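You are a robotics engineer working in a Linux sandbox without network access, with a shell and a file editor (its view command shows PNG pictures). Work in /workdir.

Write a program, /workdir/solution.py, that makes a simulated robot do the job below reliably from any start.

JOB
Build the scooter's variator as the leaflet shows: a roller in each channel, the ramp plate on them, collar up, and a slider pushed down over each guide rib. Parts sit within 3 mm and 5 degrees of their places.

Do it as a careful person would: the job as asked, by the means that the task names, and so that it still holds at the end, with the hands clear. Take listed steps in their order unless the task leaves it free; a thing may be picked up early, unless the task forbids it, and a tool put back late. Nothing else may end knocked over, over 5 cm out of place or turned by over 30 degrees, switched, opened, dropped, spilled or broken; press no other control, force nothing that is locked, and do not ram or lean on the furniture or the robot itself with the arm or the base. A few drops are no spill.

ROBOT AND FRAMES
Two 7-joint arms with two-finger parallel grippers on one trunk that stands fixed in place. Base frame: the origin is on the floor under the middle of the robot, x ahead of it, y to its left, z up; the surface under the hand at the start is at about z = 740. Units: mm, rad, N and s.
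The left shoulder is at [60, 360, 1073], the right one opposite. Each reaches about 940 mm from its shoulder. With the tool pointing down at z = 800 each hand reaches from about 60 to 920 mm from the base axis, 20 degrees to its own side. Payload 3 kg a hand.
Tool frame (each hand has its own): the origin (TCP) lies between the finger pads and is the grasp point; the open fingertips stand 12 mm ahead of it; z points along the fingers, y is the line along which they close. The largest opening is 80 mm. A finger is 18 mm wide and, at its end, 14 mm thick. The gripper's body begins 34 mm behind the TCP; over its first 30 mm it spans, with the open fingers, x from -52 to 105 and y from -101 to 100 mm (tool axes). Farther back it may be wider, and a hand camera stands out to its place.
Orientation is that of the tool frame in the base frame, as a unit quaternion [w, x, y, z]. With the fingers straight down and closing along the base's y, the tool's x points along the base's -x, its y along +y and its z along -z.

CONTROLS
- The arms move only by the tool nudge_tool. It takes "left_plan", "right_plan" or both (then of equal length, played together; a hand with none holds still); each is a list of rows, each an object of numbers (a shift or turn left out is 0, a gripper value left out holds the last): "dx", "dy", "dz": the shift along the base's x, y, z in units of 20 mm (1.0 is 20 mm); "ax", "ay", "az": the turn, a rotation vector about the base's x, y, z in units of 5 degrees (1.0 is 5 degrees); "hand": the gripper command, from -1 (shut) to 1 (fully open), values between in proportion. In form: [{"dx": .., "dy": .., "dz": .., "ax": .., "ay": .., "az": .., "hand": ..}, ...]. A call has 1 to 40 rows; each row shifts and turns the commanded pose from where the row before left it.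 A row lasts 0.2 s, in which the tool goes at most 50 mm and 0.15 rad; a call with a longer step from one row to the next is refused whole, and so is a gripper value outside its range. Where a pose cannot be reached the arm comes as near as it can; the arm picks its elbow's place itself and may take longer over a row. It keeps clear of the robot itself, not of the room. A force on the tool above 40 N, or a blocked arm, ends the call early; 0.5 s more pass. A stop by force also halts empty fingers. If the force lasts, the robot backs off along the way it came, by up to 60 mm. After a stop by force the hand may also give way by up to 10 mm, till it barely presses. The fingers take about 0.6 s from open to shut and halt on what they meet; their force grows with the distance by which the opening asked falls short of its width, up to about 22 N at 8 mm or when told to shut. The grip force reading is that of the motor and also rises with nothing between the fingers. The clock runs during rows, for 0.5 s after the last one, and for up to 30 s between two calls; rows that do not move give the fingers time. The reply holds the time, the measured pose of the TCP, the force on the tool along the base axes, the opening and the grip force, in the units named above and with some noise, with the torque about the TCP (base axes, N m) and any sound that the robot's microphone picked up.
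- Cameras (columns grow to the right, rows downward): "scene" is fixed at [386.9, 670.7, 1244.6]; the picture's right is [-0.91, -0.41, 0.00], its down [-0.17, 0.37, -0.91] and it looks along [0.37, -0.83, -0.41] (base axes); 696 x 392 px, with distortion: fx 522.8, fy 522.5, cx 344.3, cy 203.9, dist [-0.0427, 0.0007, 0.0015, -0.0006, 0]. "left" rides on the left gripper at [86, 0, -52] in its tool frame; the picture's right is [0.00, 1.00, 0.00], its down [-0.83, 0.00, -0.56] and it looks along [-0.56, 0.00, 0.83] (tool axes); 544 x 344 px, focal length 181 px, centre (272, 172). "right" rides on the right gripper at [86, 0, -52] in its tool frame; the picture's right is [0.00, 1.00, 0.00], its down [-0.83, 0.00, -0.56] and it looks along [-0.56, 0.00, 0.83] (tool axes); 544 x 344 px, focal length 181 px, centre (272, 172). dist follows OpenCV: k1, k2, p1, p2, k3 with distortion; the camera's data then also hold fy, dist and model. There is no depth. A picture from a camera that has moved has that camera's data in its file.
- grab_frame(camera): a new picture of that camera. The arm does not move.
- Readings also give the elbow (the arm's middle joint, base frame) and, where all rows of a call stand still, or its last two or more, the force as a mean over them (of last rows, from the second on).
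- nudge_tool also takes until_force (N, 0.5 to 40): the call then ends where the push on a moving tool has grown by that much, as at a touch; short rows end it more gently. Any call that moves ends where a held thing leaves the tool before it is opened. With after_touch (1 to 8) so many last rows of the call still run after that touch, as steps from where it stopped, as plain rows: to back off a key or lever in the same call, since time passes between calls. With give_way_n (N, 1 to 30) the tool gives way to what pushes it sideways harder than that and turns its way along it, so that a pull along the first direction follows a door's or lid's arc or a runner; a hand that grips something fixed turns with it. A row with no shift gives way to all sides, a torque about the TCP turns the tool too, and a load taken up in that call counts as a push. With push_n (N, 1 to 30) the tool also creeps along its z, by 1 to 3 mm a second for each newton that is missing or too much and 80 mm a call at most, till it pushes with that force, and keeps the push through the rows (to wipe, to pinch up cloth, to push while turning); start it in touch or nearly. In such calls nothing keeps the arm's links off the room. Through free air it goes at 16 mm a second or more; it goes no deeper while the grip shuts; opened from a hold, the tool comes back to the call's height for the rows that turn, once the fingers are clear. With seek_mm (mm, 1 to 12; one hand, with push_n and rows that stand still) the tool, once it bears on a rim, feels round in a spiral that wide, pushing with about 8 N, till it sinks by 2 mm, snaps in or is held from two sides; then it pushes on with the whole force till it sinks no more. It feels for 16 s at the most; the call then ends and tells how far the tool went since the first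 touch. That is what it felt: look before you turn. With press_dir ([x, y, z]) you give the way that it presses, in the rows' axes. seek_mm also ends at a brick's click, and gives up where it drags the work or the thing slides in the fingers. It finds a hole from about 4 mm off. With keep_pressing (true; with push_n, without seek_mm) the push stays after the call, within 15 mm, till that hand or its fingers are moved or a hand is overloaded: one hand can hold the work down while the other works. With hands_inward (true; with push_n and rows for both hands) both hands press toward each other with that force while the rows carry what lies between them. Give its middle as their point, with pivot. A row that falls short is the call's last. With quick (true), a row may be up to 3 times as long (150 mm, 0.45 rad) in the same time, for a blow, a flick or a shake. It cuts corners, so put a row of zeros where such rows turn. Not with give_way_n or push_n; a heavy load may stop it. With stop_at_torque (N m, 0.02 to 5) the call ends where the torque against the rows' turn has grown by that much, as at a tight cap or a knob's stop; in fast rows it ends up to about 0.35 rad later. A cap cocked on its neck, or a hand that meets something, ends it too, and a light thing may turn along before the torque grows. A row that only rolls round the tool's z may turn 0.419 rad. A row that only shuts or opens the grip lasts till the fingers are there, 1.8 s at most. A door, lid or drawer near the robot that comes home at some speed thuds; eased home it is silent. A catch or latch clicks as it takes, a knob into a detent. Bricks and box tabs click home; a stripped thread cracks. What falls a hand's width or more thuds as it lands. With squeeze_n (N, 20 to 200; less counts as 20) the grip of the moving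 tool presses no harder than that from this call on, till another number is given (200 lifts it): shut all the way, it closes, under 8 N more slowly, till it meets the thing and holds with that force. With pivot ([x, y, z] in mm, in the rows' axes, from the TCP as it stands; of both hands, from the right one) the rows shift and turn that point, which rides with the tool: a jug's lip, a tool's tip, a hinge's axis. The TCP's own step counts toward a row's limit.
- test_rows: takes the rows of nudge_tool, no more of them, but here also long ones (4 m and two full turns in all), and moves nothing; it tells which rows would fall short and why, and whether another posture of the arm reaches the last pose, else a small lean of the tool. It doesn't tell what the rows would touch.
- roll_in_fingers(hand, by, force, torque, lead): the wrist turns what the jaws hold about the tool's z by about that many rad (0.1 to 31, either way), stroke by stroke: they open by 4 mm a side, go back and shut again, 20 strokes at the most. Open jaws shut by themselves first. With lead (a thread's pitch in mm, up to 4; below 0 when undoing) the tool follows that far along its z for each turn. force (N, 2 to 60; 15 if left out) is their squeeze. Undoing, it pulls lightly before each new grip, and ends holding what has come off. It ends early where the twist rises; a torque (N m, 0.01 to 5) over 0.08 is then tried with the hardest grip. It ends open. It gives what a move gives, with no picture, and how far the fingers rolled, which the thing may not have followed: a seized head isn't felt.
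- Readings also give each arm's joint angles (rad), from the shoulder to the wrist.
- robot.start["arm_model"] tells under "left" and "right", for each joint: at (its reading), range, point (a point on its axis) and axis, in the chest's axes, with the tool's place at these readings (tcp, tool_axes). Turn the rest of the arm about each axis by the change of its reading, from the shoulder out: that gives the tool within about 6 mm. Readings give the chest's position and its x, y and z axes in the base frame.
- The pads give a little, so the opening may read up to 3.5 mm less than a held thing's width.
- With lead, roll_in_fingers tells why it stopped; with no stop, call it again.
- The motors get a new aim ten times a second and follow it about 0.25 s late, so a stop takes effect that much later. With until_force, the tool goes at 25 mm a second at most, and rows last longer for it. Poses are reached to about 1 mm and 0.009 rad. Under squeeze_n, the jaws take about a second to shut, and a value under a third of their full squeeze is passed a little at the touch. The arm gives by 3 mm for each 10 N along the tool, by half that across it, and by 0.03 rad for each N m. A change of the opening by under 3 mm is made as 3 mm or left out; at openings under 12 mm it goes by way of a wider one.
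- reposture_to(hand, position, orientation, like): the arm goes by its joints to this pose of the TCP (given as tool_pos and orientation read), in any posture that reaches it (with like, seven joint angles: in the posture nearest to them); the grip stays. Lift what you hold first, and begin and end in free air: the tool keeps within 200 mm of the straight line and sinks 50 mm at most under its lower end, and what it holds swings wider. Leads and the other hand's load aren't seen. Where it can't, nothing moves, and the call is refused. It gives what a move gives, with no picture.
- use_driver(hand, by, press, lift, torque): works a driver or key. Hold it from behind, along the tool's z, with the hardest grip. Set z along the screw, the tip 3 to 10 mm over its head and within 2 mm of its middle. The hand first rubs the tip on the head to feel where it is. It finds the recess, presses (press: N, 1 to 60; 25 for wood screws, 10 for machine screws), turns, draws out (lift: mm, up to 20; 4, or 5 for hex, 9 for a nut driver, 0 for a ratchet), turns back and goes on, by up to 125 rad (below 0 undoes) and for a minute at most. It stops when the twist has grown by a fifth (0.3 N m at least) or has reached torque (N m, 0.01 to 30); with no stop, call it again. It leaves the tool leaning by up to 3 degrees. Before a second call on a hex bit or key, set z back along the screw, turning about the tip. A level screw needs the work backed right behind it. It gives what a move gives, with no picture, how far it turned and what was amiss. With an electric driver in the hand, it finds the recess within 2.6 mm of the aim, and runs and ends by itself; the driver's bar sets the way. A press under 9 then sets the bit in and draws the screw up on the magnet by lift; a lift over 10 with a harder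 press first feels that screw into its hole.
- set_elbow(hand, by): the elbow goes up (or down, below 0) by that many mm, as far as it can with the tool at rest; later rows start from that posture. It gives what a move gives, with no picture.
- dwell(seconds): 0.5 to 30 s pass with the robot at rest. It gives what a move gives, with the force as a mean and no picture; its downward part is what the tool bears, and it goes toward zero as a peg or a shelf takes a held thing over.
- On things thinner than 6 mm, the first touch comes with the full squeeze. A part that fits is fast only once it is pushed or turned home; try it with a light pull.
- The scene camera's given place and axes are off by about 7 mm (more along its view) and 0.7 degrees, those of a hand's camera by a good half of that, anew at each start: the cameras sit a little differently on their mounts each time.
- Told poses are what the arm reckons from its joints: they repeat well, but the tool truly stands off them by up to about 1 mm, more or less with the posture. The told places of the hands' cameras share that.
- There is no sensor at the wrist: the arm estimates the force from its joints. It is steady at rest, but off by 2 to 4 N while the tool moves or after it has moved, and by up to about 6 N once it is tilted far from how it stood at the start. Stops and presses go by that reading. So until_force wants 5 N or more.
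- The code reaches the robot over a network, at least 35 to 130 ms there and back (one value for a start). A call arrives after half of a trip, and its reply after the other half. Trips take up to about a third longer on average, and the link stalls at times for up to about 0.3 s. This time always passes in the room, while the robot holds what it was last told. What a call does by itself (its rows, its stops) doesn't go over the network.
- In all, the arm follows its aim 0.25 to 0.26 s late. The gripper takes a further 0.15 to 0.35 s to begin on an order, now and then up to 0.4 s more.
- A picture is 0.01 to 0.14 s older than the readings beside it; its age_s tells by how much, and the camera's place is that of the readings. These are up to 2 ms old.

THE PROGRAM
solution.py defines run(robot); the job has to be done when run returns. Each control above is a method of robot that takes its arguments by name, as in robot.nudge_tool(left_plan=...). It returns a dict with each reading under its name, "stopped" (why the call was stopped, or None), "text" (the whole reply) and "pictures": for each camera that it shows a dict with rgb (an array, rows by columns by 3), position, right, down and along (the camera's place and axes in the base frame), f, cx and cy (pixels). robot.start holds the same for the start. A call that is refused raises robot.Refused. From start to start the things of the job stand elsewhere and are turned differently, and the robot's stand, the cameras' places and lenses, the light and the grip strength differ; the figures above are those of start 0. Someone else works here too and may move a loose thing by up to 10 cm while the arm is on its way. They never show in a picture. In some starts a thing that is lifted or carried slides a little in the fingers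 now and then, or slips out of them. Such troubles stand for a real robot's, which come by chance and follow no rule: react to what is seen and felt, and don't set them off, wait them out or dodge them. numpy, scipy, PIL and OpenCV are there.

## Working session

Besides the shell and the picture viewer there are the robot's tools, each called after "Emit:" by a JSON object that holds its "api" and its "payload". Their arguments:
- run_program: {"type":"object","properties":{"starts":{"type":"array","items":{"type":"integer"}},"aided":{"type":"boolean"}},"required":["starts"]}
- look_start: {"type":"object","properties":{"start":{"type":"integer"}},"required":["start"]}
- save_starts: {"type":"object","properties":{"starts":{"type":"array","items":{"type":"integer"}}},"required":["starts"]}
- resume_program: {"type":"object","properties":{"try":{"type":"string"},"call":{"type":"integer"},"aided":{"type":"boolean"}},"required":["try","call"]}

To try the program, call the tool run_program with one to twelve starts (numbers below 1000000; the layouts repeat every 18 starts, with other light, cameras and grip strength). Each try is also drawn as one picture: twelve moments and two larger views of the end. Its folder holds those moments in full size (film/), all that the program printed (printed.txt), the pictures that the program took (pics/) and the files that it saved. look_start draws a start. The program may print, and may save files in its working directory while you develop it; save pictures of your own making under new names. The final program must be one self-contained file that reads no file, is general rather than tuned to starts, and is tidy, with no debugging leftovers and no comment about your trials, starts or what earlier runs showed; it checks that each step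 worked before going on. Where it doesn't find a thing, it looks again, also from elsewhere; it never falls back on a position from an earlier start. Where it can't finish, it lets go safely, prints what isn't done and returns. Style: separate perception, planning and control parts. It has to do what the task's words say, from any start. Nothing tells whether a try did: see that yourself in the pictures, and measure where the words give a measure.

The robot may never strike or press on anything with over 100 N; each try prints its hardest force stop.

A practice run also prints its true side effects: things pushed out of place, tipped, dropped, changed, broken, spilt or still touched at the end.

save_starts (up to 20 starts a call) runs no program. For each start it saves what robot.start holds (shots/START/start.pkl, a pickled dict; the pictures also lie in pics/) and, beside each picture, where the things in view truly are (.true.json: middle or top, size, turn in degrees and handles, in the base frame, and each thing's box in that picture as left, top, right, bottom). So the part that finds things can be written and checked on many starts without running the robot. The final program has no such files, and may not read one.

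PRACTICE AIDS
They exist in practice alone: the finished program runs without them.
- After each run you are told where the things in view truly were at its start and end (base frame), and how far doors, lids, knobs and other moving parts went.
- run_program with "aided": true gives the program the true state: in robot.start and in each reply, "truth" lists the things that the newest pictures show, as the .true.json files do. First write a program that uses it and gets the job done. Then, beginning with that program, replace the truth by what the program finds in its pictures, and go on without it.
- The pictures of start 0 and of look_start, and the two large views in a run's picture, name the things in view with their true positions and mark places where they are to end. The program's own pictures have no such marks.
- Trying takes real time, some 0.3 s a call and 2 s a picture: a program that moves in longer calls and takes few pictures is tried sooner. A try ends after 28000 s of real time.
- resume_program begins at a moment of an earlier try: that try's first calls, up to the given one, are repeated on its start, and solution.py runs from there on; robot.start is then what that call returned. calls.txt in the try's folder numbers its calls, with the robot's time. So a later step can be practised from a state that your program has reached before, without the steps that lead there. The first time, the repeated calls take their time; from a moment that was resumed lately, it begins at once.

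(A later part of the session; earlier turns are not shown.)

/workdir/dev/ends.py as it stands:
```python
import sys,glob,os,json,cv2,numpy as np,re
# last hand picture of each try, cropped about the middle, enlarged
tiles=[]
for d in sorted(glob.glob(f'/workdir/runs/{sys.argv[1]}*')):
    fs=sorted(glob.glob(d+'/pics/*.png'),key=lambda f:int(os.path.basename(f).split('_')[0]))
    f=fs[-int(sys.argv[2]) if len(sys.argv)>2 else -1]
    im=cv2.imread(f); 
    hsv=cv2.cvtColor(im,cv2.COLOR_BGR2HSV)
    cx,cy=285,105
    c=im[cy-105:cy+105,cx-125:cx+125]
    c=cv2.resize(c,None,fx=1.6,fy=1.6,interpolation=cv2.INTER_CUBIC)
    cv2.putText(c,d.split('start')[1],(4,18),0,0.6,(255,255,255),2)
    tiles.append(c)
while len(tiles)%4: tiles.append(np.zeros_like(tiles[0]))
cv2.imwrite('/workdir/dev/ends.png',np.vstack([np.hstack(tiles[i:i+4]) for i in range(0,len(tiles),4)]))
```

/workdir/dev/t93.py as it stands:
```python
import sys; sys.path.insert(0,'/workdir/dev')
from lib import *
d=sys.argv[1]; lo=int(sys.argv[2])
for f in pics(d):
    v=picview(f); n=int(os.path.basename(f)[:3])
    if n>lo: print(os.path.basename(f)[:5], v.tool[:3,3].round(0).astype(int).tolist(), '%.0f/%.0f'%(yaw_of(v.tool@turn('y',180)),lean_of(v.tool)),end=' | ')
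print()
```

Emit:
{"api": "run_program", "payload": {"starts": [324,325,326,327,328,329,330,331,332,333,334,335]}}

```text
start 324: the program ran to its end; ended at 698 s after 364 calls; force stops 0; side effects: none; picture: runs/054_start324/film.png
truly, at the start (base frame, mm): roller weight middle [799.0, 155.0, 768.0], turned -90.0 degrees; roller weight middle [799.0, 100.0, 768.0], turned -90.0 degrees; roller weight middle [799.0, 45.0, 768.0], turned -90.0 degrees; roller weight middle [719.0, 155.0, 768.0], turned -90.0 degrees; roller weight middle [719.0, 100.0, 768.0], turned -90.0 degrees; roller weight middle [719.0, 45.0, 768.0], turned -90.0 degrees; ramp plate middle [804.0, -215.0, 771.0], turned -50.0 degrees; guide slider middle [762.0, 84.0, 762.0], turned 179.0 degrees; guide slider middle [860.0, -117.0, 762.0], turned 4.0 degrees; guide slider middle [620.0, -4.0, 762.0], turned -111.0 degrees
truly, at the end (base frame, mm): ramp plate middle [769.0, -50.0, 814.0], turned 30.0 degrees; guide slider middle [788.0, -17.0, 810.0], turned 61.0 degrees; guide slider middle [788.0, -83.0, 810.0], turned -61.0 degrees; guide slider middle [731.0, -50.0, 810.0], turned -180.0 degrees
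The variator is built.

start 325: the program ran to its end; ended at 632 s after 330 calls; force stops 0; side effects: none; picture: runs/054_start325/film.png
truly, at the start (base frame, mm): roller weight middle [799.0, 205.0, 768.0], turned -90.0 degrees; roller weight middle [799.0, 150.0, 768.0], turned -90.0 degrees; roller weight middle [799.0, 95.0, 768.0], turned -90.0 degrees; roller weight middle [719.0, 205.0, 768.0], turned -90.0 degrees; roller weight middle [719.0, 150.0, 768.0], turned -90.0 degrees; roller weight middle [719.0, 95.0, 768.0], turned -90.0 degrees; ramp plate middle [804.0, -165.0, 771.0], turned -50.0 degrees; guide slider middle [887.0, 160.0, 762.0], turned -137.0 degrees; guide slider middle [635.0, -151.0, 762.0], turned -41.0 degrees; guide slider middle [693.0, -251.0, 762.0], turned -14.0 degrees; variator pulley middle [769.0, 0.0, 799.0], turned -90.0 degrees; variator board middle [744.0, 0.0, 780.0], turned -90.0 degrees
truly, at the end (base frame, mm): ramp plate middle [769.0, -1.0, 814.0], turned -91.0 degrees; guide slider middle [788.0, 32.0, 810.0], turned 59.0 degrees; guide slider middle [731.0, 0.0, 810.0], turned 179.0 degrees; guide slider middle [788.0, -34.0, 810.0], turned -61.0 degrees
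The variator is built.

start 326: the program ran to its end; ended at 686 s after 340 calls; force stops 0; side effects: none; picture: runs/054_start326/film.png
truly, at the start (base frame, mm): roller weight middle [799.0, 155.0, 768.0], turned -90.0 degrees; roller weight middle [799.0, 100.0, 768.0], turned -90.0 degrees; roller weight middle [799.0, 45.0, 768.0], turned -90.0 degrees; roller weight middle [719.0, 155.0, 768.0], turned -90.0 degrees; roller weight middle [719.0, 100.0, 768.0], turned -90.0 degrees; roller weight middle [719.0, 45.0, 768.0], turned -90.0 degrees; ramp plate middle [804.0, -215.0, 771.0], turned -50.0 degrees; guide slider middle [799.0, -318.0, 762.0], turned -15.0 degrees; guide slider middle [760.0, 112.0, 762.0], turned -15.0 degrees; guide slider middle [659.0, -212.0, 762.0], turned -144.0 degrees; variator pulley middle [769.0, -50.0, 799.0], turned -90.0 degrees; variator board middle [744.0, -50.0, 780.0], turned -90.0 degrees
truly, at the end (base frame, mm): ramp plate middle [769.0, -49.0, 814.0], turned 31.0 degrees; guide slider middle [787.0, -17.0, 810.0], turned 60.0 degrees; guide slider middle [730.0, -50.0, 810.0], turned -180.0 degrees; guide slider middle [788.0, -82.0, 810.0], turned -60.0 degrees
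The variator is built.

start 327: the program ran to its end; ended at 671 s after 349 calls; force stops 0; side effects: none; picture: runs/054_start327/film.png
truly, at the start (base frame, mm): roller weight middle [799.0, 155.0, 768.0], turned -90.0 degrees; roller weight middle [799.0, 100.0, 768.0], turned -90.0 degrees; roller weight middle [799.0, 45.0, 768.0], turned -90.0 degrees; roller weight middle [719.0, 155.0, 768.0], turned -90.0 degrees; roller weight middle [719.0, 100.0, 768.0], turned -90.0 degrees; roller weight middle [719.0, 45.0, 768.0], turned -90.0 degrees; ramp plate middle [804.0, -215.0, 771.0], turned -50.0 degrees; guide slider middle [870.0, 110.0, 762.0], turned 136.0 degrees; guide slider middle [713.0, -123.0, 762.0], turned -83.0 degrees; guide slider middle [615.0, -167.0, 762.0], turned -24.0 degrees; variator pulley middle [769.0, -50.0, 799.0], turned -90.0 degrees; variator board middle [744.0, -50.0, 780.0], turned -90.0 degrees
truly, at the end (base frame, mm): ramp plate middle [769.0, -50.0, 814.0], turned -90.0 degrees; guide slider middle [731.0, -50.0, 810.0], turned 180.0 degrees; guide slider middle [788.0, -83.0, 810.0], turned -60.0 degrees; guide slider middle [788.0, -16.0, 810.0], turned 59.0 degrees
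The variator is built.

start 328: the program ran to its end; ended at 696 s after 368 calls; force stops 0; side effects: none; picture: runs/054_start328/film.png
truly, at the start (base frame, mm): roller weight middle [799.0, 255.0, 768.0], turned -90.0 degrees; roller weight middle [799.0, 200.0, 768.0], turned -90.0 degrees; roller weight middle [799.0, 145.0, 768.0], turned -90.0 degrees; roller weight middle [719.0, 255.0, 768.0], turned -90.0 degrees; roller weight middle [719.0, 200.0, 768.0], turned -90.0 degrees; roller weight middle [719.0, 145.0, 768.0], turned -90.0 degrees; ramp plate middle [804.0, -115.0, 771.0], turned -50.0 degrees; guide slider middle [600.0, 133.0, 762.0], turned 133.0 degrees; guide slider middle [682.0, -176.0, 762.0], turned 41.0 degrees; guide slider middle [771.0, -21.0, 762.0], turned 22.0 degrees; variator pulley middle [769.0, 50.0, 799.0], turned -90.0 degrees
truly, at the end (base frame, mm): ramp plate middle [769.0, 49.0, 814.0], turned -91.0 degrees; guide slider middle [788.0, 83.0, 810.0], turned 60.0 degrees; guide slider middle [730.0, 50.0, 810.0], turned 179.0 degrees; guide slider middle [787.0, 16.0, 810.0], turned -61.0 degrees
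The variator is built.

start 329: the program ran to its end; ended at 704 s after 361 calls; force stops 0; side effects: none; picture: runs/054_start329/film.png
truly, at the start (base frame, mm): roller weight middle [799.0, 255.0, 768.0], turned -90.0 degrees; roller weight middle [799.0, 200.0, 768.0], turned -90.0 degrees; roller weight middle [799.0, 145.0, 768.0], turned -90.0 degrees; roller weight middle [719.0, 255.0, 768.0], turned -90.0 degrees; roller weight middle [719.0, 200.0, 768.0], turned -90.0 degrees; roller weight middle [719.0, 145.0, 768.0], turned -90.0 degrees; ramp plate middle [804.0, -115.0, 771.0], turned -50.0 degrees; guide slider middle [618.0, -189.0, 762.0], turned 178.0 degrees; guide slider middle [636.0, 212.0, 762.0], turned 104.0 degrees; guide slider middle [760.0, -248.0, 746.0], turned 123.0 degrees; variator pulley middle [769.0, 50.0, 799.0], turned -90.0 degrees; variator board middle [744.0, 50.0, 780.0], turned -90.0 degrees
truly, at the end (base frame, mm): ramp plate middle [769.0, 50.0, 814.0], turned -91.0 degrees; guide slider middle [731.0, 50.0, 810.0], turned 179.0 degrees; guide slider middle [788.0, 82.0, 810.0], turned 60.0 degrees; guide slider middle [788.0, 17.0, 810.0], turned -61.0 degrees
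The variator is built.

start 330: the program ran to its end; ended at 795 s after 405 calls; force stops 0; side effects: none; picture: runs/054_start330/film.png
truly, at the start (base frame, mm): roller weight middle [799.0, 155.0, 768.0], turned -90.0 degrees; roller weight middle [799.0, 100.0, 768.0], turned -90.0 degrees; roller weight middle [799.0, 45.0, 768.0], turned -90.0 degrees; roller weight middle [719.0, 155.0, 768.0], turned -90.0 degrees; roller weight middle [719.0, 100.0, 768.0], turned -90.0 degrees; roller weight middle [719.0, 45.0, 768.0], turned -90.0 degrees; ramp plate middle [804.0, -215.0, 771.0], turned -50.0 degrees; guide slider middle [691.0, -53.0, 762.0], turned 130.0 degrees; guide slider middle [621.0, 117.0, 762.0], turned -10.0 degrees; guide slider middle [619.0, -312.0, 762.0], turned -130.0 degrees; variator pulley middle [769.0, -50.0, 799.0], turned -90.0 degrees; variator board middle [744.0, -50.0, 780.0], turned -90.0 degrees
truly, at the end (base frame, mm): roller weight middle [769.0, -24.0, 798.0], turned -91.0 degrees; roller weight middle [792.0, -38.0, 798.0], turned -152.0 degrees; roller weight middle [769.0, -76.0, 798.0], turned -90.0 degrees; roller weight middle [747.0, -63.0, 798.0], turned -151.0 degrees; roller weight middle [747.0, -37.0, 798.0], turned 150.0 degrees; roller weight middle [791.0, -63.0, 798.0], turned 152.0 degrees; ramp plate middle [769.0, -50.0, 814.0], turned -92.0 degrees; guide slider middle [730.0, -49.0, 810.0], turned 179.0 degrees; guide slider middle [789.0, -17.0, 810.0], turned 59.0 degrees; guide slider middle [787.0, -83.0, 810.0], turned -62.0 degrees
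Setback: the roller slipped out of the fingers.
The variator is built.

start 331: the program ran to its end; ended at 1009 s after 501 calls; force stops 0; side effects: none; picture: runs/054_start331/film.png
truly, at the start (base frame, mm): roller weight middle [799.0, 155.0, 768.0], turned -90.0 degrees; roller weight middle [799.0, 100.0, 768.0], turned -90.0 degrees; roller weight middle [799.0, 45.0, 768.0], turned -90.0 degrees; roller weight middle [719.0, 155.0, 768.0], turned -90.0 degrees; roller weight middle [719.0, 100.0, 768.0], turned -90.0 degrees; roller weight middle [719.0, 45.0, 768.0], turned -90.0 degrees; ramp plate middle [804.0, -215.0, 771.0], turned -50.0 degrees; guide slider middle [630.0, -305.0, 762.0], turned -102.0 degrees; guide slider middle [890.0, -214.0, 762.0], turned -31.0 degrees; guide slider middle [575.0, -68.0, 746.0], turned -12.0 degrees; variator pulley middle [769.0, -50.0, 799.0], turned -90.0 degrees; variator board middle [744.0, -50.0, 780.0], turned -90.0 degrees
truly, at the end (base frame, mm): ramp plate middle [769.0, -50.0, 814.0], turned 31.0 degrees; guide slider middle [788.0, -82.0, 810.0], turned -60.0 degrees; guide slider middle [788.0, -16.0, 810.0], turned 61.0 degrees; guide slider middle [731.0, -50.0, 810.0], turned -179.0 degrees
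The variator is built.

start 332: the program ran to its end; ended at 856 s after 422 calls; force stops 0; side effects: none; picture: runs/054_start332/film.png
truly, at the start (base frame, mm): roller weight middle [799.0, 55.0, 768.0], turned -90.0 degrees; roller weight middle [799.0, 0.0, 768.0], turned -90.0 degrees; roller weight middle [799.0, -55.0, 768.0], turned -90.0 degrees; roller weight middle [719.0, 55.0, 768.0], turned -90.0 degrees; roller weight middle [719.0, 0.0, 768.0], turned -90.0 degrees; roller weight middle [719.0, -55.0, 768.0], turned -90.0 degrees; ramp plate middle [804.0, -315.0, 771.0], turned -50.0 degrees; guide slider middle [564.0, -408.0, 748.0], turned 108.0 degrees; guide slider middle [710.0, -410.0, 762.0], turned -64.0 degrees; guide slider middle [670.0, -24.0, 762.0], turned 154.0 degrees; variator pulley middle [769.0, -150.0, 799.0], turned -90.0 degrees; variator board middle [744.0, -150.0, 780.0], turned -90.0 degrees
truly, at the end (base frame, mm): ramp plate middle [770.0, -150.0, 814.0], turned -92.0 degrees; guide slider middle [789.0, -117.0, 810.0], turned 59.0 degrees; guide slider middle [732.0, -149.0, 810.0], turned 178.0 degrees; guide slider middle [787.0, -184.0, 810.0], turned -61.0 degrees
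Setback: the right arm did not get there (out of reach).
The variator is built.

start 333: the program ran to its end; ended at 650 s after 337 calls; force stops 0; side effects: none; picture: runs/054_start333/film.png
truly, at the start (base frame, mm): roller weight middle [799.0, 205.0, 768.0], turned -90.0 degrees; roller weight middle [799.0, 150.0, 768.0], turned -90.0 degrees; roller weight middle [799.0, 95.0, 768.0], turned -90.0 degrees; roller weight middle [719.0, 205.0, 768.0], turned -90.0 degrees; roller weight middle [719.0, 150.0, 768.0], turned -90.0 degrees; roller weight middle [719.0, 95.0, 768.0], turned -90.0 degrees; ramp plate middle [804.0, -165.0, 771.0], turned -50.0 degrees; guide slider middle [676.0, 25.0, 762.0], turned -31.0 degrees; guide slider middle [617.0, -256.0, 762.0], turned -175.0 degrees; guide slider middle [699.0, -161.0, 762.0], turned 7.0 degrees
truly, at the end (base frame, mm): ramp plate middle [770.0, 0.0, 814.0], turned -89.0 degrees; guide slider middle [788.0, 33.0, 810.0], turned 60.0 degrees; guide slider middle [789.0, -33.0, 810.0], turned -59.0 degrees; guide slider middle [731.0, -1.0, 810.0], turned -178.0 degrees
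The variator is built.

start 334: the program ran to its end; ended at 676 s after 343 calls; force stops 0; side effects: none; picture: runs/054_start334/film.png
truly, at the start (base frame, mm): roller weight middle [799.0, 205.0, 768.0], turned -90.0 degrees; roller weight middle [799.0, 150.0, 768.0], turned -90.0 degrees; roller weight middle [799.0, 95.0, 768.0], turned -90.0 degrees; roller weight middle [719.0, 205.0, 768.0], turned -90.0 degrees; roller weight middle [719.0, 150.0, 768.0], turned -90.0 degrees; roller weight middle [719.0, 95.0, 768.0], turned -90.0 degrees; ramp plate middle [804.0, -165.0, 771.0], turned -50.0 degrees; guide slider middle [765.0, 73.0, 762.0], turned -124.0 degrees; guide slider middle [667.0, -119.0, 762.0], turned -172.0 degrees; guide slider middle [887.0, -46.0, 762.0], turned -33.0 degrees; variator pulley middle [769.0, 0.0, 799.0], turned -90.0 degrees; variator board middle [744.0, 0.0, 780.0], turned -90.0 degrees
truly, at the end (base frame, mm): ramp plate middle [770.0, 0.0, 814.0], turned -89.0 degrees; guide slider middle [789.0, -33.0, 810.0], turned -59.0 degrees; guide slider middle [732.0, -1.0, 810.0], turned -180.0 degrees; guide slider middle [788.0, 34.0, 810.0], turned 61.0 degrees
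The variator is built.

start 335: the program ran to its end; ended at 1175 s after 560 calls; force stops 0; side effects: none; picture: runs/054_start335/film.png
truly, at the start (base frame, mm): roller weight middle [799.0, 155.0, 768.0], turned -90.0 degrees; roller weight middle [799.0, 100.0, 768.0], turned -90.0 degrees; roller weight middle [799.0, 45.0, 768.0], turned -90.0 degrees; roller weight middle [719.0, 155.0, 768.0], turned -90.0 degrees; roller weight middle [719.0, 100.0, 768.0], turned -90.0 degrees; roller weight middle [719.0, 45.0, 768.0], turned -90.0 degrees; ramp plate middle [804.0, -215.0, 771.0], turned -50.0 degrees; guide slider middle [628.0, -40.0, 762.0], turned 155.0 degrees; guide slider middle [860.0, -20.0, 762.0], turned -97.0 degrees; guide slider middle [639.0, -173.0, 762.0], turned -102.0 degrees; variator pulley middle [769.0, -50.0, 799.0], turned -90.0 degrees
truly, at the end (base frame, mm): roller weight middle [792.0, -37.0, 798.0], turned -151.0 degrees; ramp plate middle [769.0, -50.0, 814.0], turned -91.0 degrees; guide slider middle [788.0, -83.0, 810.0], turned -60.0 degrees; guide slider middle [789.0, -17.0, 810.0], turned 60.0 degrees; guide slider middle [731.0, -50.0, 810.0], turned 179.0 degrees
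Setback: the fingers did not get hold of the slider.
Setback: the fingers did not get hold of the slider.
Setback: the fingers did not get hold of the slider.
The variator is built.
```

```bash
cd /workdir && cp solution.py dev/final_054.py && python dev/ends.py 054 && timeout 300 python dev/rolls.py 054; cat runs/054_start335/printed.txt; grep -n -i "hand" runs/054_start335/calls.txt | head -5; wc -l runs/054_start335/calls.txt; sed -n 1,5p runs/054_start335/calls.txt | cut -c1-200
```

```text
Setback: the fingers did not get hold of the slider.
Setback: the fingers did not get hold of the slider.
Setback: the fingers did not get hold of the slider.
The variator is built.
560 runs/054_start335/calls.txt
1 2.1 s nudge_tool
2 5.4 s nudge_tool
3 6.5 s dwell
4 6.6 s grab_frame
5 10.3 s nudge_tool
```

View /workdir/dev/ends.png

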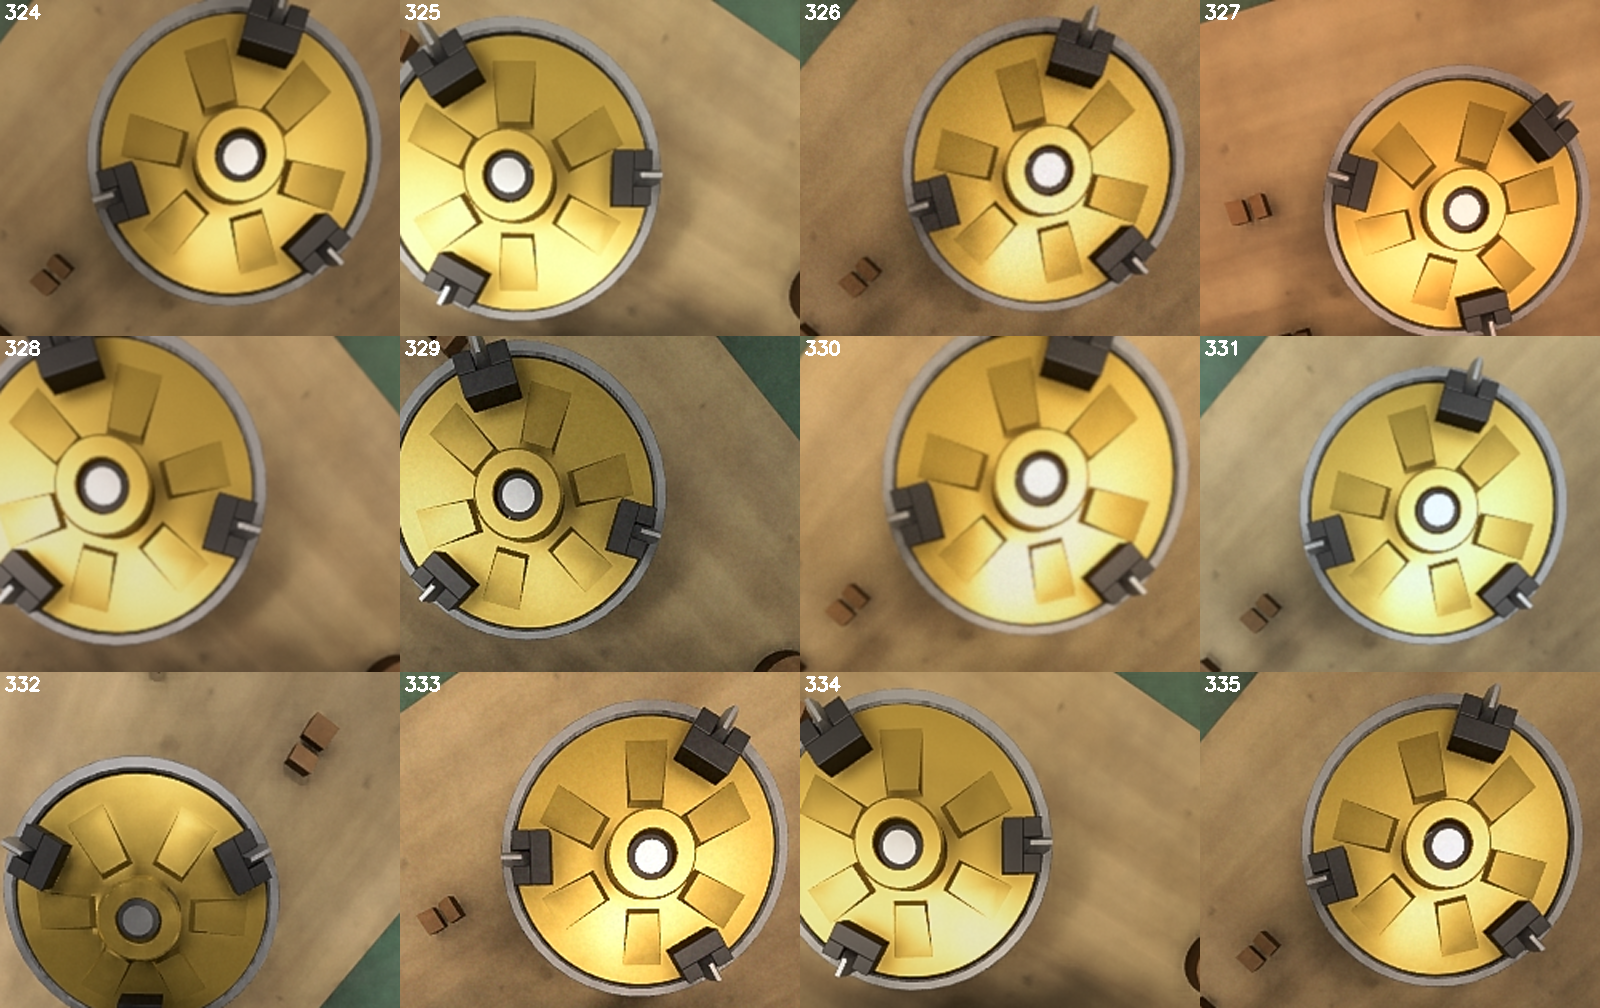

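View /workdir/dev/rolls.png

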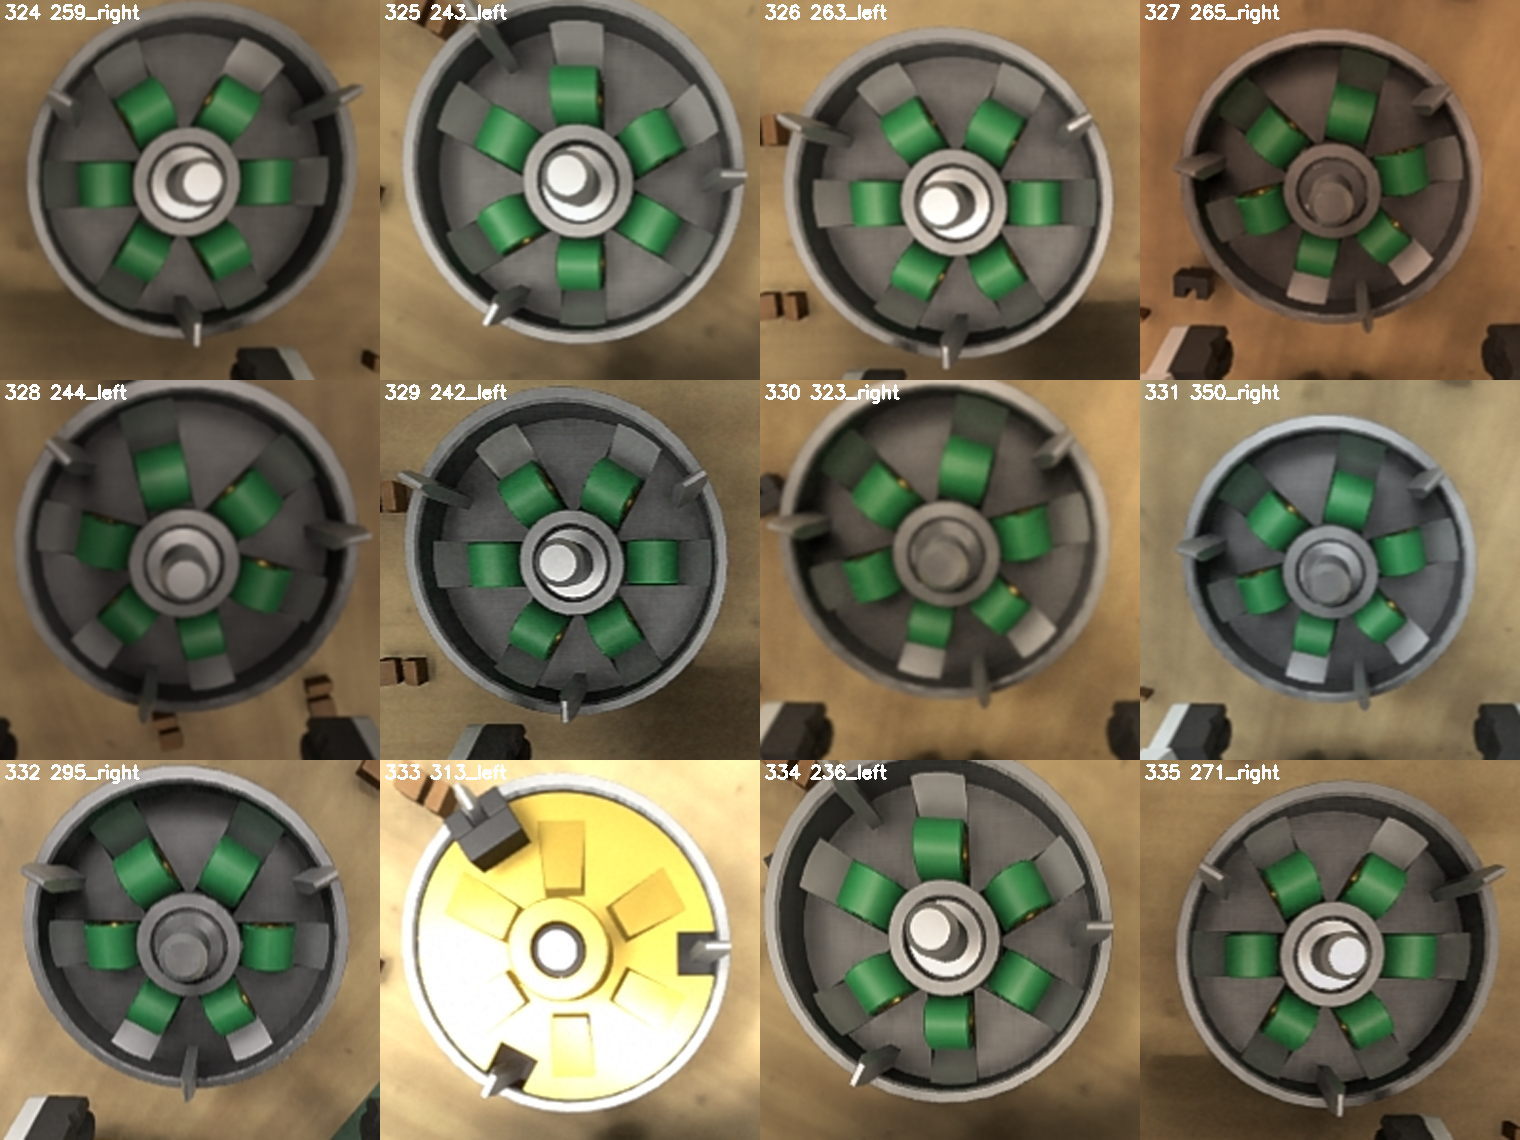

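```bash
cd /workdir && ls runs/054_start333/pics/*.png | xargs -n1 basename | tr '\n' ' '; echo; ls runs/054_start335/pics/*.png | xargs -n1 basename | tr '\n' ' '; echo; timeout 100 python dev/t93.py runs/054_start335 300 | cut -c1-150
```

```text
000_left.png 000_right.png 000_scene.png 005_left.png 010_right.png 015_right.png 020_right.png 027_left.png 032_left.png 037_left.png 042_left.png 047_left.png 051_left.png 054_left.png 058_left.png 063_left.png 066_left.png 070_left.png 073_left.png 078_left.png 081_left.png 085_left.png 088_left.png 092_left.png 095_left.png 103_right.png 107_right.png 112_left.png 122_left.png 128_left.png 132_left.png 141_left.png 150_left.png 154_left.png 158_left.png 162_left.png 171_left.png 185_left.png 188_left.png 197_left.png 203_left.png 207_left.png 215_left.png 222_left.png 225_left.png 234_left.png 240_left.png 245_left.png 248_left.png 253_right.png 262_right.png 274_right.png 279_right.png 283_right.png 287_left.png 295_left.png 306_left.png 310_left.png 313_left.png 318_right.png 321_right.png 324_right.png 331_right.png 342_right.png 345_right.png 348_right.png 351_right.png 359_right.png 372_right.png 375_right.png 378_right.png 
000_left.png 000_right.png 000_scene.png 005_left.png 010_right.png 015_right.png 020_right.png 025_right.png 030_right.png 037_left.png 042_left.png 046_left.png 049_left.png 053_left.png 056_left.png 060_left.png 063_left.png 067_left.png 070_left.png 074_left.png 077_left.png 082_right.png 086_right.png 089_right.png 093_right.png 098_left.png 102_left.png 106_left.png 116_left.png 124_left.png 128_left.png 140_left.png 149_left.png 154_left.png 157_left.png 163_right.png 167_right.png 170_right.png 179_right.png 186_right.png 190_right.png 193_right.png 197_right.png 205_right.png 214_right.png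 219_left.png 227_left.png 236_left.png 241_right.png 244_right.png 247_right.png 256_right.png 262_right.png 266_right.png 271_right.png 274_right.png 282_right.png 291_right.png 296_right.png 299_right.png 303_right.png 306_right.png 309_right.png 318_right.png 329_right.png 333_right.png 336_right.png 339_right.png 347_right.png 357_right.png 362_left.png 365_left.png 370_left.png 379_left.png 382_left.png 385_left.png 388_left.png 392_left.png 395_left.png 399_right.png 402_right.png 405_right.png 408_right.png 412_right.png 415_right.png 420_left.png 423_left.png 427_left.png 436_left.png 440_left.png 443_left.png 446_left.png 450_right.png 453_right.png 457_right.png 460_right.png 464_right.png 468_right.png 473_left.png 476_left.png 480_left.png 492_left.png 496_left.png 499_left.png 503_left.png 507_right.png 510_right.png 513_right.png 516_right.png 519_right.png 522_right.png 525_right.png 528_right.png 533_right.png 546_right.png 549_right.png 552_right.png 565_right.png 568_right.png 571_right.png 584_right.png 587_right.png 590_right.png 597_right.png 607_right.png 610_right.png 613_right.png 
303_r [690, -27, 790] -20/-0 | 306_r [667, -93, 789] -20/0 | 309_r [629, -41, 802] -25/-0 | 318_r [789, -86, 858] 119/-0 | 329_r [789, -84, 853] 119/-
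```

```bash
cd /workdir && cat > dev/t101.py <<'E'
import cv2,numpy as np
def tile(f,lab,g=0.7):
    im=cv2.imread(f)[0:326,72:472]; im=(255*(im/255.)**g).astype(np.uint8)
    cv2.putText(im,lab,(3,14),0,0.5,(0,255,255),1); return im
T=[tile('runs/054_start333/pics/248_left.png','333 248')]
for n in ('362_left','365_left','370_left','379_left','382_left','420_left','423_left','427_left','436_left','473_left','480_left','492_left','528_right','533_right','549_right'):
    T.append(tile(f'runs/054_start335/pics/{n}.png','335 '+n))
cv2.imwrite('dev/o.png',np.vstack([np.hstack(T[i:i+4]) for i in range(0,16,4)]))
E
python dev/t101.py; timeout 100 python dev/t93.py runs/054_start335 355 | tr '|' '\n' | paste - - - - | cut -c1-170
```

```text
357_r [732, -52, 853] -0/-0 	 362_l [760, 13, 863] -180/-15 	 365_l [760, -56, 863] -180/-15 	 370_l [857, -15, 805] -19/38 
 379_l [720, -73, 844] -135/-15 	 382_l [721, -106, 831] -150/-25 	 385_l [673, 18, 870] 0/-20 	 388_l [673, 208, 872] -0/-20 
 392_l [749, 208, 866] -180/-25 	 395_l [750, 18, 866] 180/-25 	 399_r [674, -172, 872] -0/-20 	 402_r [750, -173, 867] -180/-26 
 405_r [808, -92, 844] -160/0 	 408_r [784, -27, 844] -160/-0 	 412_r [776, -13, 845] -160/-0 	 415_r [799, -79, 845] -160/0 
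 420_l [832, 24, 859] -20/24 	 423_l [810, -43, 860] -20/24 	 427_l [861, -22, 814] -19/37 	 436_l [783, 31, 831] 75/-25 
 440_l [721, -107, 830] -150/-25 	 443_l [713, 68, 870] -0/-20 	 446_l [790, 69, 865] -180/-25 	 450_r [713, -312, 871] -0/-20 
 453_r [714, -122, 871] -0/-20 	 457_r [791, -123, 866] -180/-25 	 460_r [790, -312, 865] -180/-25 	 464_r [831, -62, 825] 180/-30 
 468_r [832, 9, 826] 180/-30 	 473_l [766, 2, 861] -180/-15 	 476_l [765, -67, 863] 180/-15 	 480_l [858, -24, 805] 168/-37 
 492_l [720, 4, 830] 150/-25 	 496_l [720, -108, 830] -150/-25 	 499_l [698, 139, 872] 0/-20 	 503_l [774, 138, 867] -180/-25 
 507_r [699, -243, 871] 0/-20 	 510_r [698, -52, 871] -0/-20 	 513_r [776, -53, 866] -180/-25 	 516_r [775, -242, 866] -180/-25 
 519_r [770, -79, 863] 180/-15 	 522_r [770, -9, 863] 180/-15 	 525_r [765, 1, 862] 180/-15 	 528_r [765, -68, 862] -180/-16 
 533_r [881, -67, 797] -156/-27 	 546_r [616, -47, 789] 180/-0 	 549_r [616, 23, 788] 180/-0 	 552_r [682, -16, 795] 135/-8 
 565_r [672, 22, 788] 0/-0 	 568_r [672, -47, 790] -0/-0 	 571_r [608, -11, 795] -1/45 	 584_r [592, 48, 788] 80/-0 
 587_r [662, 35, 788] 80/-0 	 590_r [619, -11, 802] 179/7 	 597_r [788, -21, 860] 60/8 	 607_r [789, -20, 854] 60/7 
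 610_r [736, -18, 841] 120/-15 	 613_r [731, 16, 831] 135/-25 	 	
```

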